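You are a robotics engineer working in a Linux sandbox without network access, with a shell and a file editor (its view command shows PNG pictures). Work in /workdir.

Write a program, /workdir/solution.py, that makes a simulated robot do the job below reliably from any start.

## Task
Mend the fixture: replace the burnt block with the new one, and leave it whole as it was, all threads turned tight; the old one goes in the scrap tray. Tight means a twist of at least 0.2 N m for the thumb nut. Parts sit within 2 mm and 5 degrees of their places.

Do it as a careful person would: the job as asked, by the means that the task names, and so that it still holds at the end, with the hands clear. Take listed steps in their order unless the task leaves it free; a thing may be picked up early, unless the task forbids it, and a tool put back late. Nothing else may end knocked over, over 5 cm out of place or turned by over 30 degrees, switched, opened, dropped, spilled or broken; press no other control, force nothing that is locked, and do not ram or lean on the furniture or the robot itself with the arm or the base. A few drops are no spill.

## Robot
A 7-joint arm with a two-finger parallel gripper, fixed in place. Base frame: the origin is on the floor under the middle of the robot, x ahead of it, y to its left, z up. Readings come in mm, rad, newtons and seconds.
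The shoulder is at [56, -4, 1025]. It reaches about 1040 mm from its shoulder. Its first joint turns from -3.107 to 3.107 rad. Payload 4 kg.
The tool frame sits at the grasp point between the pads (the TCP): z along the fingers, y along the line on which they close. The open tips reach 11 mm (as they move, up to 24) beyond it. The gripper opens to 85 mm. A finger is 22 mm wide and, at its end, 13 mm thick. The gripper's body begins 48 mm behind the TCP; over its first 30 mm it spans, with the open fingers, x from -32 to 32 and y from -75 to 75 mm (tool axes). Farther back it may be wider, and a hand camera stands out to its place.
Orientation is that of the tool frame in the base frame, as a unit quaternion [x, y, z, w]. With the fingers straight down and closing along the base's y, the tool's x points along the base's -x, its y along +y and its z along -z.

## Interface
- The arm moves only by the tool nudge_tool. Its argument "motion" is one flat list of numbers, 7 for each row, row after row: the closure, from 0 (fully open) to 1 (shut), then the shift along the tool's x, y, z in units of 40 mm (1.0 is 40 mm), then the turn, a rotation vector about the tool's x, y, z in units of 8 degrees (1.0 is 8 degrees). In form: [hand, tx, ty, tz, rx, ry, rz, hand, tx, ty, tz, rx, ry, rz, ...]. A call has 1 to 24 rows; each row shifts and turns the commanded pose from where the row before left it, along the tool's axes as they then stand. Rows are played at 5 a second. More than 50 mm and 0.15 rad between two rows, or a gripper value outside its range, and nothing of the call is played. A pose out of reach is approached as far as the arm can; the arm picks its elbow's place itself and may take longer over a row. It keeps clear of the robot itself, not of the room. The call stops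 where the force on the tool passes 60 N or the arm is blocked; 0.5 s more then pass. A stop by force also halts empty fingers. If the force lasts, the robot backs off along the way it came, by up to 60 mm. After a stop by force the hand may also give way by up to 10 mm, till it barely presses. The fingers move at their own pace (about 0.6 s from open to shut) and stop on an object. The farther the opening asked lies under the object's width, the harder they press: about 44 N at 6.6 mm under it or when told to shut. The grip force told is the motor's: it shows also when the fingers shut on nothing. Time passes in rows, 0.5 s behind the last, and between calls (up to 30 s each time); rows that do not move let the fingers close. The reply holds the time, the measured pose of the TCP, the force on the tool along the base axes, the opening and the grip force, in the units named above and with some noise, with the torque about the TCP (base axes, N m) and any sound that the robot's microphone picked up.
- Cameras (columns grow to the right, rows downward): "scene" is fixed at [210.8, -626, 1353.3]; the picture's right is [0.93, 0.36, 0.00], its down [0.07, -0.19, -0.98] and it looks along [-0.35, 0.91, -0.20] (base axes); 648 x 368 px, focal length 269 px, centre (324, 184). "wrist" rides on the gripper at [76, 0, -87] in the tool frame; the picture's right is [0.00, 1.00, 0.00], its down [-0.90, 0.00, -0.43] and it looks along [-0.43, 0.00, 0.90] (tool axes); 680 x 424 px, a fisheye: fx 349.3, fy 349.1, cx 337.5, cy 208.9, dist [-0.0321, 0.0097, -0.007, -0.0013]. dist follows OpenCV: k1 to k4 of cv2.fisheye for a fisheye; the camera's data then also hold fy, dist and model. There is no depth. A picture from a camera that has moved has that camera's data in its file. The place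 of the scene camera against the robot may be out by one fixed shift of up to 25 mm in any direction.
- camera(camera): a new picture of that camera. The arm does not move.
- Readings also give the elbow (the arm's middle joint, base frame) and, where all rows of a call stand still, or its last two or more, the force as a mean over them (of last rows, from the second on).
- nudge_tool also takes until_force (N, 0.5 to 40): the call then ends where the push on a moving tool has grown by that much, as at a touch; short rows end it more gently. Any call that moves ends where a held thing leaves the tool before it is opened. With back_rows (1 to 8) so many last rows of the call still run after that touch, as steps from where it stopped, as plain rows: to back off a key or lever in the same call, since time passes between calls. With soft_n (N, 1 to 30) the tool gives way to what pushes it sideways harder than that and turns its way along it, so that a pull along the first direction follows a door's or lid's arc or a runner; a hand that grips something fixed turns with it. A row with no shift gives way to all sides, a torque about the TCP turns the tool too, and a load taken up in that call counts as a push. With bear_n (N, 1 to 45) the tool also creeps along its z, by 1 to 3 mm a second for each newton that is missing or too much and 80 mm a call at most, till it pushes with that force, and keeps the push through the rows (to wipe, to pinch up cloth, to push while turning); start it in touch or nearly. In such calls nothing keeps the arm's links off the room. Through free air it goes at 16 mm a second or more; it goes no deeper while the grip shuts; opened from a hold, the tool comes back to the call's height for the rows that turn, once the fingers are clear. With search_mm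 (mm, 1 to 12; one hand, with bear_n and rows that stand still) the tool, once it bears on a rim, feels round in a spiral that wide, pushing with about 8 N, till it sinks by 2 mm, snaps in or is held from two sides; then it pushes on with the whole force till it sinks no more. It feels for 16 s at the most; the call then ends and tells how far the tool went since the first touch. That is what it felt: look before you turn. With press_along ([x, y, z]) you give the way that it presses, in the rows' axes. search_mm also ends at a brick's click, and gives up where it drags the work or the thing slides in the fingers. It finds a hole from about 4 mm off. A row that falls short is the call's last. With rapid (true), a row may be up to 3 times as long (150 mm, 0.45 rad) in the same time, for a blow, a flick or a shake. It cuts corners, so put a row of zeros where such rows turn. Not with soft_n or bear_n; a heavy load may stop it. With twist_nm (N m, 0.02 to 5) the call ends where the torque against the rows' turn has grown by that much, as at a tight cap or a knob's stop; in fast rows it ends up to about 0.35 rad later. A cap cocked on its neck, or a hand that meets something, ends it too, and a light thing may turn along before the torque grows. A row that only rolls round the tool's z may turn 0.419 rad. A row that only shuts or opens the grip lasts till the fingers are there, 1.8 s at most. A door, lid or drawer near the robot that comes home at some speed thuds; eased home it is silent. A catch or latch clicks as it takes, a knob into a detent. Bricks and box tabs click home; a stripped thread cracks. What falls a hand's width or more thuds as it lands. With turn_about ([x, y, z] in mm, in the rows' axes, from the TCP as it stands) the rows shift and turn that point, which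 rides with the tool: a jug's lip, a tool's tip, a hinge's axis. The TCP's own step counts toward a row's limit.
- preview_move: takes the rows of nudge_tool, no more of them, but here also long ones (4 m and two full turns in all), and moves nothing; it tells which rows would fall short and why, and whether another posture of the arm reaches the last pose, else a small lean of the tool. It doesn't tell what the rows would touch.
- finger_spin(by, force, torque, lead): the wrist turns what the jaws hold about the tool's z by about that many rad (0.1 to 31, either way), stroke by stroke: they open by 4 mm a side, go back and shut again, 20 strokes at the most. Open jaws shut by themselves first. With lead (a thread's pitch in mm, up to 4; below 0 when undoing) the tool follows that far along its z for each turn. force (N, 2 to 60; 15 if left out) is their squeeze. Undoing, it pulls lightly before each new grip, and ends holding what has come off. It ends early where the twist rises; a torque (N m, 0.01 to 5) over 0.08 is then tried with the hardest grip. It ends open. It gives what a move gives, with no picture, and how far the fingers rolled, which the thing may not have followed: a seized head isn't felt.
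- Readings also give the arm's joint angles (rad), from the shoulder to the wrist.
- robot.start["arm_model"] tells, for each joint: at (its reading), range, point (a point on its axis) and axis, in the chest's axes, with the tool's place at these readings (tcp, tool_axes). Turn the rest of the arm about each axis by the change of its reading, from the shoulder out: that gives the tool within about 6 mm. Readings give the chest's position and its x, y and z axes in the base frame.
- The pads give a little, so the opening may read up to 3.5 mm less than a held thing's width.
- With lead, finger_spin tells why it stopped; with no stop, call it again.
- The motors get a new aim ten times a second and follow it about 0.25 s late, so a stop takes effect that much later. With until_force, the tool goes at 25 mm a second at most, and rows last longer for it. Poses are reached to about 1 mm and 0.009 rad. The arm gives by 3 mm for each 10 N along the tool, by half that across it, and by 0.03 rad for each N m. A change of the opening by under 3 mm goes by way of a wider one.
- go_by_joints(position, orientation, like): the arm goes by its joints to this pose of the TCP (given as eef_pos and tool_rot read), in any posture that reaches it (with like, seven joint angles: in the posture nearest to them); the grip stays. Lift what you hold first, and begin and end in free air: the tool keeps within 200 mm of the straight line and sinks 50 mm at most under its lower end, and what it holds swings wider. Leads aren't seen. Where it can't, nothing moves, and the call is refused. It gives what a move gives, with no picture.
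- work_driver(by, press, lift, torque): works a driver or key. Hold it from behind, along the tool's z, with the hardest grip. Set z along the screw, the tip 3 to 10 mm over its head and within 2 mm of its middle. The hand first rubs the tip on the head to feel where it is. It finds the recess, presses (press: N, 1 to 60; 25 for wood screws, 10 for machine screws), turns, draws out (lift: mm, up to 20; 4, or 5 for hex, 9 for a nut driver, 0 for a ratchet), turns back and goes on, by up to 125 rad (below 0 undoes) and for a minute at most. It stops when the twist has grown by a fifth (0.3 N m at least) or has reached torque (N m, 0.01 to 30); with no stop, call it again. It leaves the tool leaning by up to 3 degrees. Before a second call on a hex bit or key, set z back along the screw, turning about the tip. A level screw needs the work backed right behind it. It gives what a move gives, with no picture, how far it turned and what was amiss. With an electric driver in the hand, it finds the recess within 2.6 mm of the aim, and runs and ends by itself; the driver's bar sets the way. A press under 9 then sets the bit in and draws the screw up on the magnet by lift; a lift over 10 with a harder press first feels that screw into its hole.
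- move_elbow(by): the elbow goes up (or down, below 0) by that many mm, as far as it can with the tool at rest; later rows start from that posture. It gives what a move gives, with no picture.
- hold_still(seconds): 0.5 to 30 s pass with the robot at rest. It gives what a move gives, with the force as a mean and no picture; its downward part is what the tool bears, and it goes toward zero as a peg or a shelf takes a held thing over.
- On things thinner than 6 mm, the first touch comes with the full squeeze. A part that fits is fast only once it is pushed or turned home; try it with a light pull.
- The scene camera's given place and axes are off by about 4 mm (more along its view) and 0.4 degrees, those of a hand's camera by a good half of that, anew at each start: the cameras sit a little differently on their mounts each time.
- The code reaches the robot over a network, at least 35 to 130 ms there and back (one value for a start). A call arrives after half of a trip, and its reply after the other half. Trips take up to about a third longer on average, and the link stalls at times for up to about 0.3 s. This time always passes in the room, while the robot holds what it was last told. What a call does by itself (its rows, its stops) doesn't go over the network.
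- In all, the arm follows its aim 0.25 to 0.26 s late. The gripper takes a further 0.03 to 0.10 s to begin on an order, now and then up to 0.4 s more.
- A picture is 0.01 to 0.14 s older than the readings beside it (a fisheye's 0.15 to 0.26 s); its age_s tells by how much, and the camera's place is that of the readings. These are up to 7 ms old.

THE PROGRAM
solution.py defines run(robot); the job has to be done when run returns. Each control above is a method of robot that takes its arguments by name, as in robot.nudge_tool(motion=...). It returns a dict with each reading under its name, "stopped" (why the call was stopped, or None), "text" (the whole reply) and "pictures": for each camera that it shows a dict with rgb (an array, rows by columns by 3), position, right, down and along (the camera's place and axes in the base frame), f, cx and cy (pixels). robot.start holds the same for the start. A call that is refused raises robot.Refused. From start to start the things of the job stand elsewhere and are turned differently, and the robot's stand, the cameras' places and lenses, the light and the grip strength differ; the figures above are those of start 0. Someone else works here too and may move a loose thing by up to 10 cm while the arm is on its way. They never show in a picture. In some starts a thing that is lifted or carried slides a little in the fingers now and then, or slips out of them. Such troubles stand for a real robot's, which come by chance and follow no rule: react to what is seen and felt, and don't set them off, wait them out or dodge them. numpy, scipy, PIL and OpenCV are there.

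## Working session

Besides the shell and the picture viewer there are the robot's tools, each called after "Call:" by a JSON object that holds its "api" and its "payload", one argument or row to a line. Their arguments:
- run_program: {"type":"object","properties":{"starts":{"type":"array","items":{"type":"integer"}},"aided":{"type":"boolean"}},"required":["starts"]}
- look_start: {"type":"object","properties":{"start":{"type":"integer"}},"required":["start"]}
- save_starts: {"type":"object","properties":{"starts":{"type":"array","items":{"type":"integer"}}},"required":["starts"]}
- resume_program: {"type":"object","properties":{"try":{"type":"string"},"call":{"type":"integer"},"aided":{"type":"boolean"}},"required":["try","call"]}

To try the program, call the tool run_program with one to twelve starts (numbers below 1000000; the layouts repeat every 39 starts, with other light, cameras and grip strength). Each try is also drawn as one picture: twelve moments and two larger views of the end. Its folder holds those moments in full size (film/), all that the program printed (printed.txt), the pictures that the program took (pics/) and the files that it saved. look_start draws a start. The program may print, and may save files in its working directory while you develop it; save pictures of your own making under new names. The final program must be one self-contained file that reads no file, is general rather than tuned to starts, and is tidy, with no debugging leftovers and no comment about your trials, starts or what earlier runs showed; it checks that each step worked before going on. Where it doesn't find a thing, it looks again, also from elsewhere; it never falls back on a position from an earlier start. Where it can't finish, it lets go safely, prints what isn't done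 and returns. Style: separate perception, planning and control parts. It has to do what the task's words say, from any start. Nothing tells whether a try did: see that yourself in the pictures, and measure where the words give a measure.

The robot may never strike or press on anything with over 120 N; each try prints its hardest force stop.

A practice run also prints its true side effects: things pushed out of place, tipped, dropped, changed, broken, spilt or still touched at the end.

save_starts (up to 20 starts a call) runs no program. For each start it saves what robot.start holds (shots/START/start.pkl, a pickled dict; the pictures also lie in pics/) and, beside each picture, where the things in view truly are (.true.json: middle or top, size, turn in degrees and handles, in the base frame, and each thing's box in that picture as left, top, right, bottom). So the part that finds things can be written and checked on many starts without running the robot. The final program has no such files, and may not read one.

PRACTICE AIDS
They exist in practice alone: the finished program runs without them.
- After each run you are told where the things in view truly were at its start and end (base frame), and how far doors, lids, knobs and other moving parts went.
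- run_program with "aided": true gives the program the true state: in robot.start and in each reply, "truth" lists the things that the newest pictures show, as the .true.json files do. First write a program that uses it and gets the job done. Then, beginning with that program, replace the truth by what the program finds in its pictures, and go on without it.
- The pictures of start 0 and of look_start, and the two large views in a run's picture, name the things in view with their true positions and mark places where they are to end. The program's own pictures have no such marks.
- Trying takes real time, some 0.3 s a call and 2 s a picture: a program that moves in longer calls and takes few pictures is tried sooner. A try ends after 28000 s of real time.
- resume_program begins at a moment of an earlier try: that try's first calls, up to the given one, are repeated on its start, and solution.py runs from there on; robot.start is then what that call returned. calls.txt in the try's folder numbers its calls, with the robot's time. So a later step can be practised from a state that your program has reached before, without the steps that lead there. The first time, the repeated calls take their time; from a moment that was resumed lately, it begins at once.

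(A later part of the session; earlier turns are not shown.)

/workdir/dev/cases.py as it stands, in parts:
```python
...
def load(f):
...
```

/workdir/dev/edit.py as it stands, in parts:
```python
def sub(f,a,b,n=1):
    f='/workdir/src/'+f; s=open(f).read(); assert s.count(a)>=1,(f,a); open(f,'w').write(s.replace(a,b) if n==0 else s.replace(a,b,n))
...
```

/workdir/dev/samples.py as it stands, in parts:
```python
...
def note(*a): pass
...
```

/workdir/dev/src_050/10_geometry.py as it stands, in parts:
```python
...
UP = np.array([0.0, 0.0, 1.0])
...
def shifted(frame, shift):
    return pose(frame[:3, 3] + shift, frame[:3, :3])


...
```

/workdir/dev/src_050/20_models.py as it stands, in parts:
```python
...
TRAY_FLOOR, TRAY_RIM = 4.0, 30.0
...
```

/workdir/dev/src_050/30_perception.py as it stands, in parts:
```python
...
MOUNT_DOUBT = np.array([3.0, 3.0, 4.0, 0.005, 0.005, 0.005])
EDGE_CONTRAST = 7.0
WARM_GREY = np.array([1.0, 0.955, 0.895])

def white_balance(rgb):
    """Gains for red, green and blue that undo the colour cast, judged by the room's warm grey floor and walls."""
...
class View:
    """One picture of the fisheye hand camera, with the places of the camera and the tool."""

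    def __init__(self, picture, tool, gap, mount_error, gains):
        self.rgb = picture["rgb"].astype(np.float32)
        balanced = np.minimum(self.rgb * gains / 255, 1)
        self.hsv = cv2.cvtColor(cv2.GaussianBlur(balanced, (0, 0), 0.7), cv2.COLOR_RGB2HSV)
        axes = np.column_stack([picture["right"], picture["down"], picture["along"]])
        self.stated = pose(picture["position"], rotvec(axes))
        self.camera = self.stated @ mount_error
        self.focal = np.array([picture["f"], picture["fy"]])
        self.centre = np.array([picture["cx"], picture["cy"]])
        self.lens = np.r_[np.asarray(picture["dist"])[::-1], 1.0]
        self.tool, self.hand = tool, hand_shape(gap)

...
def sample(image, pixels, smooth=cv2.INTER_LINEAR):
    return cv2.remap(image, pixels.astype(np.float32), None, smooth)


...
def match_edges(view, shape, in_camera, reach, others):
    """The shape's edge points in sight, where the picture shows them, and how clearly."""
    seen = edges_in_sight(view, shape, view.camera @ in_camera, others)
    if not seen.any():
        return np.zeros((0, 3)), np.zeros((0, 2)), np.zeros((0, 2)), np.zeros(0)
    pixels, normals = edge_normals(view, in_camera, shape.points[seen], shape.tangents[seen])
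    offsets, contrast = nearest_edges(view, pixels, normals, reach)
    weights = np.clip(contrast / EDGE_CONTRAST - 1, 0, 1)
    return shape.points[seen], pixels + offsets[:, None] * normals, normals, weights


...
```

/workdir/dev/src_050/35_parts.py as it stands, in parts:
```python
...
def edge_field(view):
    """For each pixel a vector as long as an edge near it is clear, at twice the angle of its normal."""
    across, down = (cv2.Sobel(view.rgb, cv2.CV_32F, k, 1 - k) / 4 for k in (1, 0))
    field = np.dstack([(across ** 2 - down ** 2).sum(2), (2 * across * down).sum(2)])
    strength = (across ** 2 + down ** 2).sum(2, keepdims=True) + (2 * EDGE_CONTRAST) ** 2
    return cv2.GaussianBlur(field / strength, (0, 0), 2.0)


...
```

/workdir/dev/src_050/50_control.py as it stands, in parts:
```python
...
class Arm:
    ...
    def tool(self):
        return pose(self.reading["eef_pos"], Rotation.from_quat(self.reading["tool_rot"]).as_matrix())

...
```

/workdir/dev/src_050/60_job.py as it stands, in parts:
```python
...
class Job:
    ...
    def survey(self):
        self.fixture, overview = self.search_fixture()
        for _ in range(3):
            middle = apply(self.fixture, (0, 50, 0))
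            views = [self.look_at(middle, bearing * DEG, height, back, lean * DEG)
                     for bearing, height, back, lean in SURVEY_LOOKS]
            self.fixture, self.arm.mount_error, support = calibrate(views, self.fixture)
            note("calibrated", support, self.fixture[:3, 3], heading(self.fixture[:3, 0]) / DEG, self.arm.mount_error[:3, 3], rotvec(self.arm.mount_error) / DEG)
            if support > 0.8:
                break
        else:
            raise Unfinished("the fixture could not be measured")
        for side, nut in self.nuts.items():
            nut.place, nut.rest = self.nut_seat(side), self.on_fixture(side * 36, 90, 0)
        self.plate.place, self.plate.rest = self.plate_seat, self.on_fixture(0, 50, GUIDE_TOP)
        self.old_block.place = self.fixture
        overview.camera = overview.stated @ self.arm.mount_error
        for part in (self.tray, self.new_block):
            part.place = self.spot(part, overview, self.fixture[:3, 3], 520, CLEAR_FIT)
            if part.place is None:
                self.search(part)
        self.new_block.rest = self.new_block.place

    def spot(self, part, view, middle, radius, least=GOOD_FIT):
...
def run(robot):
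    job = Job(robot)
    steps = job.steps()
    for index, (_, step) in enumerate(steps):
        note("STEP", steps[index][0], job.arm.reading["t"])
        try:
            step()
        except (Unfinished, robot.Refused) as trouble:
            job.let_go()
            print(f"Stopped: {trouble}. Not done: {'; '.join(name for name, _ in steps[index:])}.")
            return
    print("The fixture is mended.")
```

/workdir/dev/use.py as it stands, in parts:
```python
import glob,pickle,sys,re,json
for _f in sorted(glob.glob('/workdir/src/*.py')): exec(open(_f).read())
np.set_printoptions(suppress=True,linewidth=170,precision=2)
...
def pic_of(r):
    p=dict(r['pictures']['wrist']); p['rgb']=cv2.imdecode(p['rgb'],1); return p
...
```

```bash
cd /workdir && cat dev/make_cases.py dev/eval_cases.py dev/cases.py | cut -c1-220; ls -la /tmp/*.pkl dev/*.pkl 2>/dev/null
```

```text
exec(open('/workdir/dev/use.py').read())
import os
os.makedirs('/workdir/dev/cases',exist_ok=True)
for run in sorted(glob.glob('/workdir/runs/0*')):
    run=run.split('/')[-1]
    if int(run[:3])<19 or not os.path.exists(f'/workdir/runs/{run}/notes.txt') or glob.glob(f'/workdir/dev/cases/{run}_*'): continue
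    seen=set(); L=None; prev=''; n=0
    for l in open(f'/workdir/runs/{run}/notes.txt'):
        m=re.match(r'\[(\d+)\] examined (clamp plate|new block|burnt block|left thumb nut|right thumb nut)',l)
        if m and m[1] not in seen:
            seen.add(m[1]); L=L or readlog(run); F,E=calib_of(run); i=int(m[1])
            ks=[k for k in range(i+1) if L[k][0]=='camera'][-4:]
            if 'truth' not in L[ks[-1]][2]: break
            truth=[]
            for k in ks[::-1]:
                for t in L[k][2]['truth']:
                    if 'centre' in t and not any(t['name']==u['name'] and (t['name']!='thumb nut' or np.linalg.norm(np.subtract(t['centre'],u['centre']))<10) for u in truth): truth.append(t)
            shots=[]
            for k in ks:
                r=next(x[2] for x in L[k::-1] if 'eef_pos' in x[2])
                shots.append((L[k][2]['pictures']['wrist'],pose(r['eef_pos'],Rotation.from_quat(r['tool_rot']).as_matrix()),r['finger_gap']))
            middle=np.mean([s[1][:3,3] for s in shots],axis=0)
            n+=1
            if n<=14: pickle.dump(dict(run=run,i=i,name=m[2],F=F,E=E,shots=shots,truth=truth,middle=middle,after=prev[:60]),open(f'/workdir/dev/cases/{run}_{i:04d}.pkl','wb'))
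        if 'DROP' in l or 'MISHAP' in l or 'examined' in l: prev=l
exec(open('/workdir/dev/cases.py').read().split("if __name__")[0])
part_i,parts=int(sys.argv[1]),int(sys.argv[2]); pat=sys.argv[3] if len(sys.argv)>3 else ''
_fl=find_lying
for f in sorted(glob.glob('/workdir/dev/cases/*.pkl'))[::-1][part_i::parts]:
    c=pickle.load(open(f,'rb'))
    if not re.search(pat,f+c['name']): continue
    c=load(f); job,part=c['job'],c['part']; out=[]; tries=[]
    def note(*a):
        if a[0]=='lying': out.append(a)
    def err(p): return np.linalg.norm(apply(p,(0,0,part.kind.top/2))-c['true']['centre']) if c['true'] else 999
    def find_lying(*a):
        p,s=_fl(*a); tries.append(f"e{err(p):.0f} t{tilt(p)/DEG:.0f} s{s:.2f} {out[-1][3]}"); return p,s
    t=time.time(); p=job.make_out(part,c['views'],level(*c['middle']))
    tt=c['true']['tilt'] if c['true'] else -1
    if part.kind is PLATE: tt=min(tt,180-tt)
    v='NONE' if p is None else 'ok' if err(p)<3 and abs(tilt(p)/DEG-tt)<8 else 'WRONG'
    print(v,f[-20:-4],part.name,f"off {c['off']:.0f} tilt {tt} {time.time()-t:.0f}s |",' | '.join(tries),flush=True)
exec(open('/workdir/dev/use.py').read())
import time
KINDS={'clamp plate':PLATE,'new block':NEW_BLOCK,'burnt block':OLD_BLOCK,'thumb nut':NUT,'scrap tray':TRAY}
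def load(f):
    c=pickle.load(open(f,'rb'))
    c['views']=[View({**p,'rgb':cv2.imdecode(p['rgb'],1)},tool,gap,c['E']) for p,tool,gap in c['shots']]
    job=Job.__new__(Job); F=job.fixture=c['F']; job.held=None
    job.nuts={-1:Part('left thumb nut',NUT),1:Part('right thumb nut',NUT)}
    job.plate,job.old_block,job.new_block,job.tray=[Part(n,KINDS[n]) for n in ('clamp plate','burnt block','new block','scrap tray')]
    for s,n in job.nuts.items(): n.place=job.nut_seat(s)
    def pl(t): return level(*t['centre'][:2],t['foot_top_z'][0],t['yaw']*DEG)
    for p in job.parts()[2:]:
        t=[t for t in c['truth'] if t['name']==p.name]
        p.place=pl(t[0]) if t else None
    part=next(p for p in job.parts() if p.name==c['name'])
    nuts=sorted([t for t in c['truth'] if t['name']=='thumb nut'],key=lambda t: np.linalg.norm(np.array(t['centre'][:2])-c['middle'][:2]))
    if part.kind is NUT:
        c['true']=nuts[0]
        if len(nuts)>1: next(n for n in job.nuts.values() if n is not part).place=pl(nuts[1])
    else:
        for n,t in zip(job.nuts.values(),nuts): n.place=pl(t)
        t=[t for t in c['truth'] if t['name']==part.name]; c['true']=t[0] if t else None
    c['job'],c['part']=job,part
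    c['off']=np.linalg.norm(np.array(c['true']['centre'][:2])-c['middle'][:2]) if c['true'] else 999
    return c
if __name__=='__main__':
    import collections; n=collections.Counter()
    for f in sorted(glob.glob('/workdir/dev/cases/*.pkl')):
        c=load(f); n[c['name'],'far' if c['off']>100 else 'near' if c['off']<25 else 'mid', bool(c['true']) and c['true']['tilt']>5]+=1
    for k in sorted(n): print(k,n[k])
-rw-r--r-- 1 agent agent       889 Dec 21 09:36 /tmp/cal.pkl
-rw-r--r-- 1 agent agent     70779 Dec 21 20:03 /tmp/casts.pkl
-rw-r--r-- 1 agent agent 186899772 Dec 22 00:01 /tmp/faint.pkl
-rw-r--r-- 1 agent agent     16923 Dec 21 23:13 /tmp/last.pkl
-rw-r--r-- 1 agent agent     90855 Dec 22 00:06 /tmp/rules0.pkl
-rw-r--r-- 1 agent agent     90552 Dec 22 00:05 /tmp/rules1.pkl
-rw-r--r-- 1 agent agent 549832870 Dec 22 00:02 /tmp/samples.pkl
-rw-r--r-- 1 agent agent    157498 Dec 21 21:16 /tmp/wb.pkl
```

```bash
cd /workdir && rm -f /tmp/faint.pkl && ls dev/cases | wc -l && python3 dev/make_cases.py && ls dev/cases | wc -l && python3 - <<'EOF'
import re
s=open('/workdir/dev/cases.py').read()
s=s.replace("""    c['views']=[View({**p,'rgb':cv2.imdecode(p['rgb'],1)},tool,gap,c['E']) for p,tool,gap in c['shots']]""",
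"""    first=pickle.load(open(f"/workdir/runs/{c['run']}/log.pkl",'rb'))[2]
    gains=white_balance(pic_of(first)['rgb']) if first.get('pictures') and 'wrist' in first['pictures'] else np.ones(3,np.float32)
    c['views']=[View({**p,'rgb':cv2.imdecode(p['rgb'],1)},tool,gap,c['E'],gains) for p,tool,gap in c['shots']]""")
open('/workdir/dev/cases.py','w').write(s)
s=open('/workdir/dev/eval_cases.py').read()
s=s.replace(" {out[-1][3]}","")
open('/workdir/dev/eval_cases.py','w').write(s)
EOF
python3 dev/cases.py | tail -30
```

```text
264
473Traceback (most recent call last):
  File "/workdir/dev/cases.py", line 31, in <module>
    c=load(f); n[c['name'],'far' if c['off']>100 else 'near' if c['off']<25 else 'mid', bool(c['true']) and c['true']['tilt']>5]+=1
  File "/workdir/dev/cases.py", line 6, in load
    first=pickle.load(open(f"/workdir/runs/{c['run']}/log.pkl",'rb'))[2]
                      ~~~~^^^^^^^^^^^^^^^^^^^^^^^^^^^^^^^^^^^^^^^^^^
FileNotFoundError: [Errno 2] No such file or directory: '/workdir/runs/021_start47/log.pkl'
```

```bash
cd /workdir && python3 - <<'EOF'
s=open('/workdir/dev/cases.py').read()
a=s.index("    first=pickle"); b=s.index("    c['views']")
s=s[:a]+"""    first=cv2.imread(f"/workdir/runs/{c['run']}/pics/000_wrist.png")
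    gains=white_balance(first[...,::-1]) if first is not None else np.ones(3,np.float32)
"""+s[b:]
open('/workdir/dev/cases.py','w').write(s)
EOF
python3 dev/cases.py | tail -30; df -h /workdir | tail -1; ls dev/cases | cut -c1-3 | sort | uniq -c | tr '\n' ' '
```

```text
/dev/vda        252G   11G   71G  13% /
     48 019      60 020      84 021      37 025      35 026      37 027       7 028      14 029       4 030      45 031      13 041       7 043       8 044      59 045       6 047       9 049 [ WARN:0@0.721] global loadsave.cpp:275 findDecoder imread_('/workdir/runs/019_start40/pics/000_wrist.png'): can't open/read file: check file path/integrity
[ WARN:0@0.769] global loadsave.cpp:275 findDecoder imread_('/workdir/runs/019_start40/pics/000_wrist.png'): can't open/read file: check file path/integrity
[ WARN:0@0.819] global loadsave.cpp:275 findDecoder imread_('/workdir/runs/019_start40/pics/000_wrist.png'): can't open/read file: check file path/integrity
[ WARN:0@0.864] global loadsave.cpp:275 findDecoder imread_('/workdir/runs/019_start40/pics/000_wrist.png'): can't open/read file: check file path/integrity
[ WARN:0@0.907] global loadsave.cpp:275 findDecoder imread_('/workdir/runs/019_start40/pics/000_wrist.png'): can't open/read file: check file path/integrity
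[ WARN:0@0.952] global loadsave.cpp:275 findDecoder imread_('/workdir/runs/019_start40/pics/000_wrist.png'): can't open/read file: check file path/integrity
[ WARN:0@0.998] global loadsave.cpp:275 findDecoder imread_('/workdir/runs/019_start40/pics/000_wrist.png'): can't open/read file: check file path/integrity
[ WARN:0@1.044] global loadsave.cpp:275 findDecoder imread_('/workdir/runs/019_start40/pics/000_wrist.png'): can't open/read file: check file path/integrity
[ WARN:0@1.088] global loadsave.cpp:275 findDecoder imread_('/workdir/runs/019_start40/pics/000_wrist.png'): can't open/read file: check file path/integrity
[ WARN:0@1.132] global loadsave.cpp:275 findDecoder imread_('/workdir/runs/019_start40/pics/000_wrist.png'): can't open/read file: check file path/integrity
[ WARN:0@1.177] global loadsave.cpp:275 findDecoder imread_('/workdir/runs/019_start47/pics/000_wrist.png'): can't open/read file: check file path/integrity
[ WARN:0@1.222] global loadsave.cpp:275 findDecoder imread_('/workdir/runs/019_start47/pics/000_wrist.png'): can't open/read file: check file path/integrity
[ WARN:0@1.266] global loadsave.cpp:275 findDecoder imread_('/workdir/runs/019_start47/pics/000_wrist.png'): can't open/read file: check file path/integrity
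[ WARN:0@1.311] global loadsave.cpp:275 findDecoder imread_('/workdir/runs/019_start47/pics/000_wrist.png'): can't open/read file: check file path/integrity
[ WARN:0@1.354] global loadsave.cpp:275 findDecoder imread_('/workdir/runs/019_start47/pics/000_wrist.png'): can't open/read file: check file path/integrity
[ WARN:0@1.397] global loadsave.cpp:275 findDecoder imread_('/workdir/runs/019_start55/pics/000_wrist.png'): can't open/read file: check file path/integrity
[ WARN:0@1.440] global loadsave.cpp:275 findDecoder imread_('/workdir/runs/019_start55/pics/000_wrist.png'): can't open/read file: check file path/integrity
[ WARN:0@1.483] global loadsave.cpp:275 findDecoder imread_('/workdir/runs/019_start55/pics/000_wrist.png'): can't open/read file: check file path/integrity
[ WARN:0@1.527] global loadsave.cpp:275 findDecoder imread_('/workdir/runs/019_start55/pics/000_wrist.png'): can't open/read file: check file path/integrity
[ WARN:0@1.571] global loadsave.cpp:275 findDecoder imread_('/workdir/runs/019_start55/pics/000_wrist.png'): can't open/read file: check file path/integrity
[ WARN:0@1.614] global loadsave.cpp:275 findDecoder imread_('/workdir/runs/019_start55/pics/000_wrist.png'): can't open/read file: check file path/integrity
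[ WARN:0@1.658] global loadsave.cpp:275 findDecoder imread_('/workdir/runs/019_start55/pics/000_wrist.png'): can't open/read file: check file path/integrity
[ WARN:0@1.702] global loadsave.cpp:275 findDecoder imread_('/workdir/runs/019_start55/pics/000_wrist.png'): can't open/read file: check file path/integrity
[ WARN:0@1.745] global loadsave.cpp:275 findDecoder imread_('/workdir/runs/019_start57/pics/000_wrist.png'): can't open/read file: check file path/integrity
[ WARN:0@1.789] global loadsave.cpp:275 findDecoder imread_('/workdir/runs/019_start57/pics/000_wrist.png'): can't open/read file: check file path/integrity
[ WARN:0@1.833] global loadsave.cpp:275 findDecoder imread_('/workdir/runs/019_start57/pics/000_wrist.png'): can't open/read file: check file path/integrity
[ WARN:0@1.877] global loadsave.cpp:275 findDecoder imread_('/workdir/runs/019_start57/pics/000_wrist.png'): can't open/read file: check file path/integrity
[ WARN:0@1.922] global loadsave.cpp:275 findDecoder imread_('/workdir/runs/019_start57/pics/000_wrist.png'): can't open/read file: check file path/integrity
[ WARN:0@1.965] global loadsave.cpp:275 findDecoder imread_('/workdir/runs/019_start57/pics/000_wrist.png'): can't open/read file: check file path/integrity
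[ WARN:0@2.008] global loadsave.cpp:275 findDecoder imread_('/workdir/runs/019_start57/pics/000_wrist.png'): can't open/read file: check file path/integrity
[ WARN:0@2.052] global loadsave.cpp:275 findDecoder imread_('/workdir/runs/019_start57/pics/000_wrist.png'): can't open/read file: check file path/integrity
[ WARN:0@2.096] global loadsave.cpp:275 findDecoder imread_('/workdir/runs/019_start57/pics/000_wrist.png'): can't open/read file: check file path/integrity
[ WARN:0@2.139] global loadsave.cpp:275 findDecoder imread_('/workdir/runs/019_start57/pics/000_wrist.png'): can't open/read file: check file path/integrity
[ WARN:0@2.184] global loadsave.cpp:275 findDecoder imread_('/workdir/runs/019_start57/pics/000_wrist.png'): can't open/read file: check file path/integrity
[ WARN:0@2.228] global loadsave.cpp:275 findDecoder imread_('/workdir/runs/019_start57/pics/000_wrist.png'): can't open/read file: check file path/integrity
[ WARN:0@2.273] global loadsave.cpp:275 findDecoder imread_('/workdir/runs/019_start66/pics/000_wrist.png'): can't open/read file: check file path/integrity
[ WARN:0@2.317] global loadsave.cpp:275 findDecoder imread_('/workdir/runs/019_start66/pics/000_wrist.png'): can't open/read file: check file path/integrity
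[ WARN:0@2.361] global loadsave.cpp:275 findDecoder imread_('/workdir/runs/019_start66/pics/000_wrist.png'): can't open/read file: check file path/integrity
[ WARN:0@2.406] global loadsave.cpp:275 findDecoder imread_('/workdir/runs/019_start66/pics/000_wrist.png'): can't open/read file: check file path/integrity
[ WARN:0@2.451] global loadsave.cpp:275 findDecoder imread_('/workdir/runs/019_start66/pics/000_wrist.png'): can't open/read file: check file path/integrity
[ WARN:0@2.497] global loadsave.cpp:275 findDecoder imread_('/workdir/runs/019_start66/pics/000_wrist.png'): can't open/read file: check file path/integrity
[ WARN:0@2.541] global loadsave.cpp:275 findDecoder imread_('/workdir/runs/019_start66/pics/000_wrist.png'): can't open/read file: check file path/integrity
[ WARN:0@2.587] global loadsave.cpp:275 findDecoder imread_('/workdir/runs/019_start66/pics/000_wrist.png'): can't open/read file: check file path/integrity
[ WARN:0@2.632] global loadsave.cpp:275 findDecoder imread_('/workdir/runs/019_start66/pics/000_wrist.png'): can't open/read file: check file path/integrity
[ WARN:0@2.678] global loadsave.cpp:275 findDecoder imread_('/workdir/runs/019_start71/pics/000_wrist.png'): can't open/read file: check file path/integrity
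[ WARN:0@2.723] global loadsave.cpp:275 findDecoder imread_('/workdir/runs/019_start71/pics/000_wrist.png'): can't open/read file: check file path/integrity
[ WARN:0@2.768] global loadsave.cpp:275 findDecoder imread_('/workdir/runs/019_start71/pics/000_wrist.png'): can't open/read file: check file path/integrity
[ WARN:0@2.818] global loadsave.cpp:275 findDecoder imread_('/workdir/runs/019_start71/pics/000_wrist.png'): can't open/read file: check file path/integrity
[ WARN:0@2.872] global loadsave.cpp:275 findDecoder imread_('/workdir/runs/020_start47/pics/000_wrist.png'): can't open/read file: check file path/integrity
[ WARN:0@2.919] global loadsave.cpp:275 findDecoder imread_('/workdir/runs/020_start47/pics/000_wrist.png'): can't open/read file: check file path/integrity
[ WARN:0@2.962] global loadsave.cpp:275 findDecoder imread_('/workdir/runs/020_start47/pics/000_wrist.png'): can't open/read file: check file path/integrity
[ WARN:0@3.004] global loadsave.cpp:275 findDecoder imread_('/workdir/runs/020_start47/pics/000_wrist.png'): can't open/read file: check file path/integrity
[ WARN:0@3.046] global loadsave.cpp:275 findDecoder imread_('/workdir/runs/020_start47/pics/000_wrist.png'): can't open/read file: check file path/integrity
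[ WARN:0@3.088] global loadsave.cpp:275 findDecoder imread_('/workdir/runs/020_start47/pics/000_wrist.png'): can't open/read file: check file path/integrity
[ WARN:0@3.131] global loadsave.cpp:275 findDecoder imread_('/workdir/runs/020_start47/pics/000_wrist.png'): can't open/read file: check file path/integrity
[ WARN:0@3.173] global loadsave.cpp:275 findDecoder imread_('/workdir/runs/020_start47/pics/000_wrist.png'): can't open/read file: check file path/integrity
[ WARN:0@3.215] global loadsave.cpp:275 findDecoder imread_('/workdir/runs/020_start47/pics/000_wrist.png'): can't open/read file: check file path/integrity
[ WARN:0@3.258] global loadsave.cpp:275 findDecoder imread_('/workdir/runs/020_start47/pics/000_wrist.png'): can't open/read file: check file path/integrity
[ WARN:0@3.301] global loadsave.cpp:275 findDecoder imread_('/workdir/runs/020_start48/pics/000_wrist.png'): can't open/read file: check file path/integrity
[ WARN:0@3.344] global loadsave.cpp:275 findDecoder imread_('/workdir/runs/020_start48/pics/000_wrist.png'): can't open/read file: check file path/integrity
[ WARN:0@3.389] global loadsave.cpp:275 findDecoder imread_('/workdir/runs/020_start48/pics/000_wrist.png'): can't open/read file: check file path/integrity
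[ WARN:0@3.433] global loadsave.cpp:275 findDecoder imread_('/workdir/runs/020_start48/pics/000_wrist.png'): can't open/read file: check file path/integrity
[ WARN:0@3.476] global loadsave.cpp:275 findDecoder imread_('/workdir/runs/020_start48/pics/000_wrist.png'): can't open/read file: check file path/integrity
[ WARN:0@3.523] global loadsave.cpp:275 findDecoder imread_('/workdir/runs/020_start48/pics/000_wrist.png'): can't open/read file: check file path/integrity
[ WARN:0@3.566] global loadsave.cpp:275 findDecoder imread_('/workdir/runs/020_start48/pics/000_wrist.png'): can't open/read file: check file path/integrity
[ WARN:0@3.609] global loadsave.cpp:275 findDecoder imread_('/workdir/runs/020_start48/pics/000_wrist.png'): can't open/read file: check file path/integrity
[ WARN:0@3.652] global loadsave.cpp:275 findDecoder imread_('/workdir/runs/020_start55/pics/000_wrist.png'): can't open/read file: check file path/integrity
[ WARN:0@3.694] global loadsave.cpp:275 findDecoder imread_('/workdir/runs/020_start55/pics/000_wrist.png'): can't open/read file: check file path/integrity
[ WARN:0@3.737] global loadsave.cpp:275 findDecoder imread_('/workdir/runs/020_start55/pics/000_wrist.png'): can't open/read file: check file path/integrity
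[ WARN:0@3.778] global loadsave.cpp:275 findDecoder imread_('/workdir/runs/020_start55/pics/000_wrist.png'): can't open/read file: check file path/integrity
[ WARN:0@3.820] global loadsave.cpp:275 findDecoder imread_('/workdir/runs/020_start55/pics/000_wrist.png'): can't open/read file: check file path/integrity
[ WARN:0@3.861] global loadsave.cpp:275 findDecoder imread_('/workdir/runs/020_start55/pics/000_wrist.png'): can't open/read file: check file path/integrity
[ WARN:0@3.902] global loadsave.cpp:275 findDecoder imread_('/workdir/runs/020_start55/pics/000_wrist.png'): can't open/read file: check file path/integrity
[ WARN:0@3.943] global loadsave.cpp:275 findDecoder imread_('/workdir/runs/020_start55/pics/000_wrist.png'): can't open/read file: check file path/integrity
[ WARN:0@3.986] global loadsave.cpp:275 findDecoder imread_('/workdir/runs/020_start55/pics/000_wrist.png'): can't open/read file: check file path/integrity
[ WARN:0@4.028] global loadsave.cpp:275 findDecoder imread_('/workdir/runs/020_start55/pics/000_wrist.png'): can't open/read file: check file path/integrity
[ WARN:0@4.071] global loadsave.cpp:275 findDecoder imread_('/workdir/runs/020_start55/pics/000_wrist.png'): can't open/read file: check file path/integrity
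[ WARN:0@4.112] global loadsave.cpp:275 findDecoder imread_('/workdir/runs/020_start55/pics/000_wrist.png'): can't open/read file: check file path/integrity
[ WARN:0@4.154] global loadsave.cpp:275 findDecoder imread_('/workdir/runs/020_start55/pics/000_wrist.png'): can't open/read file: check file path/integrity
[ WARN:0@4.196] global loadsave.cpp:275 findDecoder imread_('/workdir/runs/020_start55/pics/000_wrist.png'): can't open/read file: check file path/integrity
[ WARN:0@4.239] global loadsave.cpp:275 findDecoder imread_('/workdir/runs/020_start57/pics/000_wrist.png'): can't open/read file: check file path/integrity
[ WARN:0@4.281] global loadsave.cpp:275 findDecoder imread_('/workdir/runs/020_start57/pics/000_wrist.png'): can't open/read file: check file path/integrity
[ WARN:0@4.323] global loadsave.cpp:275 findDecoder imread_('/workdir/runs/020_start57/pics/000_wrist.png'): can't open/read file: check file path/integrity
[ WARN:0@4.365] global loadsave.cpp:275 findDecoder imread_('/workdir/runs/020_start57/pics/000_wrist.png'): can't open/read file: check file path/integrity
[ WARN:0@4.407] global loadsave.cpp:275 findDecoder imread_('/workdir/runs/020_start57/pics/000_wrist.png'): can't open/read file: check file path/integrity
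[ WARN:0@4.450] global loadsave.cpp:275 findDecoder imread_('/workdir/runs/020_start57/pics/000_wrist.png'): can't open/read file: check file path/integrity
[ WARN:0@4.492] global loadsave.cpp:275 findDecoder imread_('/workdir/runs/020_start57/pics/000_wrist.png'): can't open/read file: check file path/integrity
[ WARN:0@4.536] global loadsave.cpp:275 findDecoder imread_('/workdir/runs/020_start57/pics/000_wrist.png'): can't open/read file: check file path/integrity
[ WARN:0@4.580] global loadsave.cpp:275 findDecoder imread_('/workdir/runs/020_start57/pics/000_wrist.png'): can't open/read file: check file path/integrity
[ WARN:0@4.626] global loadsave.cpp:275 findDecoder imread_('/workdir/runs/020_start57/pics/000_wrist.png'): can't open/read file: check file path/integrity
[ WARN:0@4.681] global loadsave.cpp:275 findDecoder imread_('/workdir/runs/020_start66/pics/000_wrist.png'): can't open/read file: check file path/integrity
[ WARN:0@4.733] global loadsave.cpp:275 findDecoder imread_('/workdir/runs/020_start66/pics/000_wrist.png'): can't open/read file: check file path/integrity
[ WARN:0@4.778] global loadsave.cpp:275 findDecoder imread_('/workdir/runs/020_start66/pics/000_wrist.png'): can't open/read file: check file path/integrity
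[ WARN:0@4.822] global loadsave.cpp:275 findDecoder imread_('/workdir/runs/020_start66/pics/000_wrist.png'): can't open/read file: check file path/integrity
[ WARN:0@4.867] global loadsave.cpp:275 findDecoder imread_('/workdir/runs/020_start66/pics/000_wrist.png'): can't open/read file: check file path/integrity
< truncated lines 96-137 >
...open/read file: check file path/integrity
[ WARN:0@6.770] global loadsave.cpp:275 findDecoder imread_('/workdir/runs/021_start55/pics/000_wrist.png'): can't open/read file: check file path/integrity
[ WARN:0@6.815] global loadsave.cpp:275 findDecoder imread_('/workdir/runs/021_start55/pics/000_wrist.png'): can't open/read file: check file path/integrity
[ WARN:0@6.859] global loadsave.cpp:275 findDecoder imread_('/workdir/runs/021_start55/pics/000_wrist.png'): can't open/read file: check file path/integrity
[ WARN:0@6.902] global loadsave.cpp:275 findDecoder imread_('/workdir/runs/021_start55/pics/000_wrist.png'): can't open/read file: check file path/integrity
[ WARN:0@6.947] global loadsave.cpp:275 findDecoder imread_('/workdir/runs/021_start55/pics/000_wrist.png'): can't open/read file: check file path/integrity
[ WARN:0@6.992] global loadsave.cpp:275 findDecoder imread_('/workdir/runs/021_start55/pics/000_wrist.png'): can't open/read file: check file path/integrity
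[ WARN:0@7.034] global loadsave.cpp:275 findDecoder imread_('/workdir/runs/021_start55/pics/000_wrist.png'): can't open/read file: check file path/integrity
[ WARN:0@7.077] global loadsave.cpp:275 findDecoder imread_('/workdir/runs/021_start55/pics/000_wrist.png'): can't open/read file: check file path/integrity
[ WARN:0@7.121] global loadsave.cpp:275 findDecoder imread_('/workdir/runs/021_start55/pics/000_wrist.png'): can't open/read file: check file path/integrity
[ WARN:0@7.162] global loadsave.cpp:275 findDecoder imread_('/workdir/runs/021_start55/pics/000_wrist.png'): can't open/read file: check file path/integrity
[ WARN:0@7.205] global loadsave.cpp:275 findDecoder imread_('/workdir/runs/021_start55/pics/000_wrist.png'): can't open/read file: check file path/integrity
[ WARN:0@7.250] global loadsave.cpp:275 findDecoder imread_('/workdir/runs/021_start55/pics/000_wrist.png'): can't open/read file: check file path/integrity
[ WARN:0@7.292] global loadsave.cpp:275 findDecoder imread_('/workdir/runs/021_start55/pics/000_wrist.png'): can't open/read file: check file path/integrity
[ WARN:0@7.337] global loadsave.cpp:275 findDecoder imread_('/workdir/runs/021_start57/pics/000_wrist.png'): can't open/read file: check file path/integrity
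[ WARN:0@7.381] global loadsave.cpp:275 findDecoder imread_('/workdir/runs/021_start57/pics/000_wrist.png'): can't open/read file: check file path/integrity
[ WARN:0@7.431] global loadsave.cpp:275 findDecoder imread_('/workdir/runs/021_start57/pics/000_wrist.png'): can't open/read file: check file path/integrity
[ WARN:0@7.478] global loadsave.cpp:275 findDecoder imread_('/workdir/runs/021_start57/pics/000_wrist.png'): can't open/read file: check file path/integrity
[ WARN:0@7.523] global loadsave.cpp:275 findDecoder imread_('/workdir/runs/021_start57/pics/000_wrist.png'): can't open/read file: check file path/integrity
[ WARN:0@7.567] global loadsave.cpp:275 findDecoder imread_('/workdir/runs/021_start57/pics/000_wrist.png'): can't open/read file: check file path/integrity
[ WARN:0@7.614] global loadsave.cpp:275 findDecoder imread_('/workdir/runs/021_start57/pics/000_wrist.png'): can't open/read file: check file path/integrity
[ WARN:0@7.659] global loadsave.cpp:275 findDecoder imread_('/workdir/runs/021_start57/pics/000_wrist.png'): can't open/read file: check file path/integrity
[ WARN:0@7.703] global loadsave.cpp:275 findDecoder imread_('/workdir/runs/021_start57/pics/000_wrist.png'): can't open/read file: check file path/integrity
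[ WARN:0@7.747] global loadsave.cpp:275 findDecoder imread_('/workdir/runs/021_start57/pics/000_wrist.png'): can't open/read file: check file path/integrity
[ WARN:0@7.792] global loadsave.cpp:275 findDecoder imread_('/workdir/runs/021_start57/pics/000_wrist.png'): can't open/read file: check file path/integrity
[ WARN:0@7.837] global loadsave.cpp:275 findDecoder imread_('/workdir/runs/021_start57/pics/000_wrist.png'): can't open/read file: check file path/integrity
[ WARN:0@7.881] global loadsave.cpp:275 findDecoder imread_('/workdir/runs/021_start57/pics/000_wrist.png'): can't open/read file: check file path/integrity
[ WARN:0@7.924] global loadsave.cpp:275 findDecoder imread_('/workdir/runs/021_start57/pics/000_wrist.png'): can't open/read file: check file path/integrity
[ WARN:0@7.969] global loadsave.cpp:275 findDecoder imread_('/workdir/runs/021_start66/pics/000_wrist.png'): can't open/read file: check file path/integrity
[ WARN:0@8.013] global loadsave.cpp:275 findDecoder imread_('/workdir/runs/021_start66/pics/000_wrist.png'): can't open/read file: check file path/integrity
[ WARN:0@8.056] global loadsave.cpp:275 findDecoder imread_('/workdir/runs/021_start66/pics/000_wrist.png'): can't open/read file: check file path/integrity
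[ WARN:0@8.099] global loadsave.cpp:275 findDecoder imread_('/workdir/runs/021_start66/pics/000_wrist.png'): can't open/read file: check file path/integrity
[ WARN:0@8.142] global loadsave.cpp:275 findDecoder imread_('/workdir/runs/021_start66/pics/000_wrist.png'): can't open/read file: check file path/integrity
[ WARN:0@8.187] global loadsave.cpp:275 findDecoder imread_('/workdir/runs/021_start66/pics/000_wrist.png'): can't open/read file: check file path/integrity
[ WARN:0@8.231] global loadsave.cpp:275 findDecoder imread_('/workdir/runs/021_start66/pics/000_wrist.png'): can't open/read file: check file path/integrity
[ WARN:0@8.275] global loadsave.cpp:275 findDecoder imread_('/workdir/runs/021_start66/pics/000_wrist.png'): can't open/read file: check file path/integrity
[ WARN:0@8.320] global loadsave.cpp:275 findDecoder imread_('/workdir/runs/021_start66/pics/000_wrist.png'): can't open/read file: check file path/integrity
[ WARN:0@8.364] global loadsave.cpp:275 findDecoder imread_('/workdir/runs/021_start66/pics/000_wrist.png'): can't open/read file: check file path/integrity
[ WARN:0@8.409] global loadsave.cpp:275 findDecoder imread_('/workdir/runs/021_start66/pics/000_wrist.png'): can't open/read file: check file path/integrity
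[ WARN:0@8.454] global loadsave.cpp:275 findDecoder imread_('/workdir/runs/021_start66/pics/000_wrist.png'): can't open/read file: check file path/integrity
[ WARN:0@8.497] global loadsave.cpp:275 findDecoder imread_('/workdir/runs/021_start66/pics/000_wrist.png'): can't open/read file: check file path/integrity
[ WARN:0@8.540] global loadsave.cpp:275 findDecoder imread_('/workdir/runs/021_start66/pics/000_wrist.png'): can't open/read file: check file path/integrity
[ WARN:0@8.587] global loadsave.cpp:275 findDecoder imread_('/workdir/runs/021_start71/pics/000_wrist.png'): can't open/read file: check file path/integrity
[ WARN:0@8.636] global loadsave.cpp:275 findDecoder imread_('/workdir/runs/021_start71/pics/000_wrist.png'): can't open/read file: check file path/integrity
[ WARN:0@8.684] global loadsave.cpp:275 findDecoder imread_('/workdir/runs/021_start71/pics/000_wrist.png'): can't open/read file: check file path/integrity
[ WARN:0@8.730] global loadsave.cpp:275 findDecoder imread_('/workdir/runs/021_start71/pics/000_wrist.png'): can't open/read file: check file path/integrity
[ WARN:0@8.778] global loadsave.cpp:275 findDecoder imread_('/workdir/runs/021_start71/pics/000_wrist.png'): can't open/read file: check file path/integrity
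[ WARN:0@8.823] global loadsave.cpp:275 findDecoder imread_('/workdir/runs/021_start71/pics/000_wrist.png'): can't open/read file: check file path/integrity
[ WARN:0@8.869] global loadsave.cpp:275 findDecoder imread_('/workdir/runs/021_start71/pics/000_wrist.png'): can't open/read file: check file path/integrity
[ WARN:0@8.914] global loadsave.cpp:275 findDecoder imread_('/workdir/runs/021_start71/pics/000_wrist.png'): can't open/read file: check file path/integrity
[ WARN:0@8.959] global loadsave.cpp:275 findDecoder imread_('/workdir/runs/021_start71/pics/000_wrist.png'): can't open/read file: check file path/integrity
[ WARN:0@9.004] global loadsave.cpp:275 findDecoder imread_('/workdir/runs/021_start71/pics/000_wrist.png'): can't open/read file: check file path/integrity
[ WARN:0@9.047] global loadsave.cpp:275 findDecoder imread_('/workdir/runs/021_start71/pics/000_wrist.png'): can't open/read file: check file path/integrity
[ WARN:0@9.090] global loadsave.cpp:275 findDecoder imread_('/workdir/runs/021_start71/pics/000_wrist.png'): can't open/read file: check file path/integrity
[ WARN:0@9.134] global loadsave.cpp:275 findDecoder imread_('/workdir/runs/021_start71/pics/000_wrist.png'): can't open/read file: check file path/integrity
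[ WARN:0@9.177] global loadsave.cpp:275 findDecoder imread_('/workdir/runs/021_start71/pics/000_wrist.png'): can't open/read file: check file path/integrity
[ WARN:0@9.220] global loadsave.cpp:275 findDecoder imread_('/workdir/runs/025_start47/pics/000_wrist.png'): can't open/read file: check file path/integrity
[ WARN:0@9.262] global loadsave.cpp:275 findDecoder imread_('/workdir/runs/025_start47/pics/000_wrist.png'): can't open/read file: check file path/integrity
[ WARN:0@9.305] global loadsave.cpp:275 findDecoder imread_('/workdir/runs/025_start47/pics/000_wrist.png'): can't open/read file: check file path/integrity
[ WARN:0@9.348] global loadsave.cpp:275 findDecoder imread_('/workdir/runs/025_start48/pics/000_wrist.png'): can't open/read file: check file path/integrity
[ WARN:0@9.391] global loadsave.cpp:275 findDecoder imread_('/workdir/runs/025_start48/pics/000_wrist.png'): can't open/read file: check file path/integrity
[ WARN:0@9.434] global loadsave.cpp:275 findDecoder imread_('/workdir/runs/025_start48/pics/000_wrist.png'): can't open/read file: check file path/integrity
[ WARN:0@9.477] global loadsave.cpp:275 findDecoder imread_('/workdir/runs/025_start48/pics/000_wrist.png'): can't open/read file: check file path/integrity
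[ WARN:0@9.520] global loadsave.cpp:275 findDecoder imread_('/workdir/runs/025_start48/pics/000_wrist.png'): can't open/read file: check file path/integrity
[ WARN:0@9.563] global loadsave.cpp:275 findDecoder imread_('/workdir/runs/025_start48/pics/000_wrist.png'): can't open/read file: check file path/integrity
[ WARN:0@9.606] global loadsave.cpp:275 findDecoder imread_('/workdir/runs/025_start48/pics/000_wrist.png'): can't open/read file: check file path/integrity
[ WARN:0@9.649] global loadsave.cpp:275 findDecoder imread_('/workdir/runs/025_start48/pics/000_wrist.png'): can't open/read file: check file path/integrity
[ WARN:0@9.692] global loadsave.cpp:275 findDecoder imread_('/workdir/runs/025_start55/pics/000_wrist.png'): can't open/read file: check file path/integrity
[ WARN:0@9.734] global loadsave.cpp:275 findDecoder imread_('/workdir/runs/025_start55/pics/000_wrist.png'): can't open/read file: check file path/integrity
[ WARN:0@9.776] global loadsave.cpp:275 findDecoder imread_('/workdir/runs/025_start55/pics/000_wrist.png'): can't open/read file: check file path/integrity
[ WARN:0@9.818] global loadsave.cpp:275 findDecoder imread_('/workdir/runs/025_start55/pics/000_wrist.png'): can't open/read file: check file path/integrity
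[ WARN:0@9.861] global loadsave.cpp:275 findDecoder imread_('/workdir/runs/025_start55/pics/000_wrist.png'): can't open/read file: check file path/integrity
[ WARN:0@9.904] global loadsave.cpp:275 findDecoder imread_('/workdir/runs/025_start57/pics/000_wrist.png'): can't open/read file: check file path/integrity
[ WARN:0@9.948] global loadsave.cpp:275 findDecoder imread_('/workdir/runs/025_start57/pics/000_wrist.png'): can't open/read file: check file path/integrity
[ WARN:0@9.991] global loadsave.cpp:275 findDecoder imread_('/workdir/runs/025_start66/pics/000_wrist.png'): can't open/read file: check file path/integrity
[ WARN:0@10.035] global loadsave.cpp:275 findDecoder imread_('/workdir/runs/025_start66/pics/000_wrist.png'): can't open/read file: check file path/integrity
[ WARN:0@10.077] global loadsave.cpp:275 findDecoder imread_('/workdir/runs/025_start66/pics/000_wrist.png'): can't open/read file: check file path/integrity
[ WARN:0@10.120] global loadsave.cpp:275 findDecoder imread_('/workdir/runs/025_start66/pics/000_wrist.png'): can't open/read file: check file path/integrity
[ WARN:0@10.163] global loadsave.cpp:275 findDecoder imread_('/workdir/runs/025_start71/pics/000_wrist.png'): can't open/read file: check file path/integrity
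[ WARN:0@10.206] global loadsave.cpp:275 findDecoder imread_('/workdir/runs/025_start71/pics/000_wrist.png'): can't open/read file: check file path/integrity
[ WARN:0@10.250] global loadsave.cpp:275 findDecoder imread_('/workdir/runs/025_start71/pics/000_wrist.png'): can't open/read file: check file path/integrity
[ WARN:0@10.292] global loadsave.cpp:275 findDecoder imread_('/workdir/runs/025_start71/pics/000_wrist.png'): can't open/read file: check file path/integrity
[ WARN:0@10.334] global loadsave.cpp:275 findDecoder imread_('/workdir/runs/025_start71/pics/000_wrist.png'): can't open/read file: check file path/integrity
[ WARN:0@10.377] global loadsave.cpp:275 findDecoder imread_('/workdir/runs/025_start71/pics/000_wrist.png'): can't open/read file: check file path/integrity
[ WARN:0@10.419] global loadsave.cpp:275 findDecoder imread_('/workdir/runs/025_start71/pics/000_wrist.png'): can't open/read file: check file path/integrity
[ WARN:0@10.461] global loadsave.cpp:275 findDecoder imread_('/workdir/runs/025_start71/pics/000_wrist.png'): can't open/read file: check file path/integrity
[ WARN:0@10.502] global loadsave.cpp:275 findDecoder imread_('/workdir/runs/025_start71/pics/000_wrist.png'): can't open/read file: check file path/integrity
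[ WARN:0@10.543] global loadsave.cpp:275 findDecoder imread_('/workdir/runs/025_start75/pics/000_wrist.png'): can't open/read file: check file path/integrity
[ WARN:0@10.585] global loadsave.cpp:275 findDecoder imread_('/workdir/runs/025_start75/pics/000_wrist.png'): can't open/read file: check file path/integrity
[ WARN:0@10.626] global loadsave.cpp:275 findDecoder imread_('/workdir/runs/025_start75/pics/000_wrist.png'): can't open/read file: check file path/integrity
[ WARN:0@10.670] global loadsave.cpp:275 findDecoder imread_('/workdir/runs/025_start75/pics/000_wrist.png'): can't open/read file: check file path/integrity
[ WARN:0@10.712] global loadsave.cpp:275 findDecoder imread_('/workdir/runs/025_start83/pics/000_wrist.png'): can't open/read file: check file path/integrity
[ WARN:0@10.752] global loadsave.cpp:275 findDecoder imread_('/workdir/runs/025_start83/pics/000_wrist.png'): can't open/read file: check file path/integrity
Traceback (most recent call last):
  File "/workdir/dev/cases.py", line 31, in <module>
    c=load(f); n[c['name'],'far' if c['off']>100 else 'near' if c['off']<25 else 'mid', bool(c['true']) and c['true']['tilt']>5]+=1
  File "/workdir/dev/cases.py", line 20, in load
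    c['true']=nuts[0]
              ~~~~^^^
IndexError: list index out of range
```

```bash
cd /workdir && python3 - <<'EOF'
s=open('/workdir/dev/cases.py').read()
s=s.replace("""    first=cv2.imread(f"/workdir/runs/{c['run']}/pics/000_wrist.png")""","""    import os; fn=f"/workdir/runs/{c['run']}/pics/000_wrist.png"; first=cv2.imread(fn) if os.path.exists(fn) else None""")
s=s.replace("c['true']=nuts[0]","c['true']=nuts[0] if nuts else None")
open('/workdir/dev/cases.py','w').write(s)
s=open('/workdir/dev/use.py').read()
s=s.replace("for _f in sorted(glob.glob('/workdir/src/*.py'))","import os\nfor _f in sorted(glob.glob(os.environ.get('SRC','/workdir/src')+'/*.py'))")
open('/workdir/dev/use.py','w').write(s)
exec(open('/workdir/dev/edit.py').read())
sub('30_perception.py',"EDGE_CONTRAST = 7.0\n","EDGE_CONTRAST, EDGE_CONTRAST_RANGE = 0.07, (3.3, 7.0)\n")
sub('30_perception.py','''    """One picture of the fisheye hand camera, with the places of the camera and the tool."""
''','''    """One picture of the fisheye hand camera, with the places of the camera and the tool.

    faintest: for each pixel the least contrast that counts as an edge; it is lower in the shade.
    """
''')
sub('30_perception.py','''        axes = np.column_stack([picture["right"]''','''        self.faintest = np.clip(EDGE_CONTRAST * cv2.GaussianBlur(self.rgb.max(2), (0, 0), 2.0), *EDGE_CONTRAST_RANGE)
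        axes = np.column_stack([picture["right"]''')
sub('30_perception.py','''    weights = np.clip(contrast / EDGE_CONTRAST - 1, 0, 1)
    return shape.points[seen], pixels + offsets[:, None] * normals, normals, weights
''','''    found = pixels + offsets[:, None] * normals
    faintest = np.maximum(sample(view.faintest, found[None])[0], EDGE_CONTRAST_RANGE[0])
    return shape.points[seen], found, normals, np.clip(contrast / faintest - 1, 0, 1)
''')
sub('35_parts.py',"(2 * EDGE_CONTRAST) ** 2","(2 * view.faintest[..., None]) ** 2")
EOF
cat > /tmp/ev.sh <<'EOF'
cd /workdir; export OMP_NUM_THREADS=1
SRC=/workdir/dev/src_050 python3 dev/eval_cases.py 0 1 '/0(2[7-9]|3|4)' > /tmp/ev_old.txt 2>&1 &
python3 dev/eval_cases.py 0 1 '/0(2[7-9]|3|4)' > /tmp/ev_new.txt 2>&1
wait
EOF
nohup bash /tmp/ev.sh >/dev/null 2>&1 &
sleep 120; wc -l /tmp/ev_*.txt; head -5 /tmp/ev_old.txt /tmp/ev_new.txt | cut -c1-200
```

```text
  20 /tmp/ev_new.txt
  20 /tmp/ev_old.txt
  40 total
==> /tmp/ev_old.txt <==
ok start832049_0206 clamp plate off 2 tilt 0 5s | e1 t1 s0.78
ok start832049_0175 clamp plate off 20 tilt 19 5s | e1 t18 s0.80
ok 9_start2144_0294 clamp plate off 1 tilt 0 5s | e1 t0 s0.90
ok 9_start2138_0169 clamp plate off 0 tilt 0 5s | e1 t0 s0.86
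ok 9_start2102_0159 clamp plate off 1 tilt 0 6s | e1 t1 s0.80

==> /tmp/ev_new.txt <==
ok start832049_0206 clamp plate off 2 tilt 0 5s | e1 t1 s0.79
ok start832049_0175 clamp plate off 20 tilt 19 5s | e1 t18 s0.80
ok 9_start2144_0294 clamp plate off 1 tilt 0 5s | e1 t0 s0.92
ok 9_start2138_0169 clamp plate off 0 tilt 0 6s | e1 t0 s0.88
ok 9_start2102_0159 clamp plate off 1 tilt 0 5s | e1 t1 s0.83
```

```bash
cd /workdir && python3 - <<'EOF'
exec(open('/workdir/dev/edit.py').read())
sub('60_job.py','''        self.new_block.rest = self.new_block.place
''','''        self.old_block.rest, self.new_block.rest = shifted(self.tray.place, TRAY_FLOOR * UP), self.new_block.place
''')
sub('60_job.py','''        except (Unfinished, robot.Refused) as trouble:
''','''        except Exception as trouble:  # Whatever went wrong, the hand must not be left holding a part.
            note("TROUBLE", __import__("traceback").format_exc())
''')
EOF
grep -n "\.rest" src/*.py | cut -c1-190; cat dev/p_moved.py | head -40; python3 - <<'EOF'
import pickle,numpy as np
R=pickle.load(open('/tmp/casts.pkl','rb'))
for key in ('mean','sharp','noise'):
    o=sorted(R,key=lambda r:r[key]); print(key,[(r['s'],round(r[key],1)) for r in o[:12]],'...',[(r['s'],round(r[key],1)) for r in o[-5:]],'median',np.median([r[key] for r in R]))
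o=sorted([r for r in R if r.get('teal') is not None],key=lambda r:r['teal'][2]); print('teal val',[(r['s'],round(float(r['teal'][2]),2)) for r in o[:12]],np.median([r['teal'][2] for r in o]),[(r['s'],round(float(r['teal'][2]),2)) for r in o[-6:]])
EOF
```

```text
src/60_job.py:24:        self.place, self.rest = None, None
src/60_job.py:55:        steps += [("take off the clamp plate", lambda: self.put(self.plate, self.plate.rest)),
src/60_job.py:178:            nut.place, nut.rest = self.nut_seat(side), self.on_fixture(side * 36, 90, 0)
src/60_job.py:179:        self.plate.place, self.plate.rest = self.plate_seat, self.on_fixture(0, 50, GUIDE_TOP)
src/60_job.py:186:        self.old_block.rest, self.new_block.rest = shifted(self.tray.place, TRAY_FLOOR * UP), self.new_block.place
src/60_job.py:399:        goal = plan_lay_out(part.kind, self.grip, arm.load, part.rest, self.obstacles(part), self.reach, arm.bearing)
src/60_job.py:533:        if place is not part.rest:
src/60_job.py:534:            self.set_down(part.rest, 0.0)
src/60_job.py:549:                                  for at in (part.place, place, part.rest))
src/60_job.py:550:            if nut is not part and apart(nut.place, nut.rest) > 6 and to_part > 14 and min(to_goals) < 40:
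src/60_job.py:551:                self.put(nut, nut.rest)
src/60_job.py:565:            if not self.set_down(level(*block.rest[:3, 3], yaw), 0.0):
src/60_job.py:592:            self.old_block.rest = shifted(place, TRAY_FLOOR * UP)
src/60_job.py:645:        self.put(nut, nut.rest)

# whole job; between two steps the robot itself shifts a parked nut and then forgets that it did
_job_run = _run
def _run(robot):
    rng = np.random.default_rng(int(abs(robot.start["eef_pos"][0] * 10 + robot.start["eef_pos"][1] * 1000)) + 3)
    steps = Job.steps
    case = CASES[int(round(robot.start["eef_pos"][0] * 10)) % len(CASES)] if PICK is None else PICK(robot)
    def new_steps(self):
        out = steps(self)
        at, side, x, y, z = case
        def meddle():
            nut = self.nuts[side]; note("MEDDLE", case)
            self.put(nut, self.on_fixture(x, y, z)); nut.place = nut.rest; note("MEDDLED")
        out.insert(at, ("meddle", meddle)); return out
    Job.steps = new_steps
    _job_run(robot)
CASES = [(3, 1, -22, 40, 0), (5, 1, 4, -3, 0), (2, -1, 33, 86, 0), (7, 1, 20, 45, 0), (7, -1, -115, 90, -35), (3, 1, 25, 38, 0)]
_KEYS = {(241, 388, 1064): 0, (327, 324, 1040): 1, (449, 114, 1037): 2, (160, 431, 1059): 3, (380, 344, 1046): 4, (190, 414, 1097): 5}
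def PICK(robot):
    key = tuple(round(v) for v in robot.start["eef_pos"])
    return CASES[_KEYS.get(key, 0)]
mean [(16, 50.6), (2148, 62.9), (2110, 64.4), (2096, 69.6), (18, 69.7), (30, 69.8), (2002, 69.9), (2044, 69.9), (27, 71.6), (2139, 72.0), (2126, 72.3), (4, 72.9)] ... [(2003, 127.4), (2129, 130.7), (2089, 136.5), (2058, 139.4), (2038, 141.1)] median 94.93494415283203
sharp [(16, 12.4), (2005, 15.3), (2114, 15.9), (26, 16.0), (2138, 17.8), (2098, 18.8), (2059, 19.0), (2154, 19.1), (2156, 19.5), (32, 19.6), (2127, 19.7), (18, 20.0)] ... [(2158, 46.9), (2032, 47.7), (2081, 49.4), (2129, 49.6), (2043, 49.7)] median 30.787263870239258
noise [(2114, 0.6), (2005, 0.6), (16, 0.6), (26, 0.6), (2062, 0.6), (27, 0.6), (36, 0.6), (2059, 0.6), (2052, 0.6), (2019, 0.6), (2118, 0.6), (0, 0.6)] ... [(2121, 0.8), (2159, 0.8), (2086, 0.8), (2129, 0.8), (2141, 0.8)] median 0.6796503067016602
teal val [(16, 0.29), (4, 0.39), (2115, 0.41), (2110, 0.41), (18, 0.41), (25, 0.42), (2103, 0.42), (2044, 0.42), (8, 0.42), (2148, 0.43), (2066, 0.43), (2096, 0.43)] 0.5296261 [(2003, 0.68), (2058, 0.71), (2089, 0.71), (2129, 0.74), (2111, 0.75), (2038, 0.77)]
```

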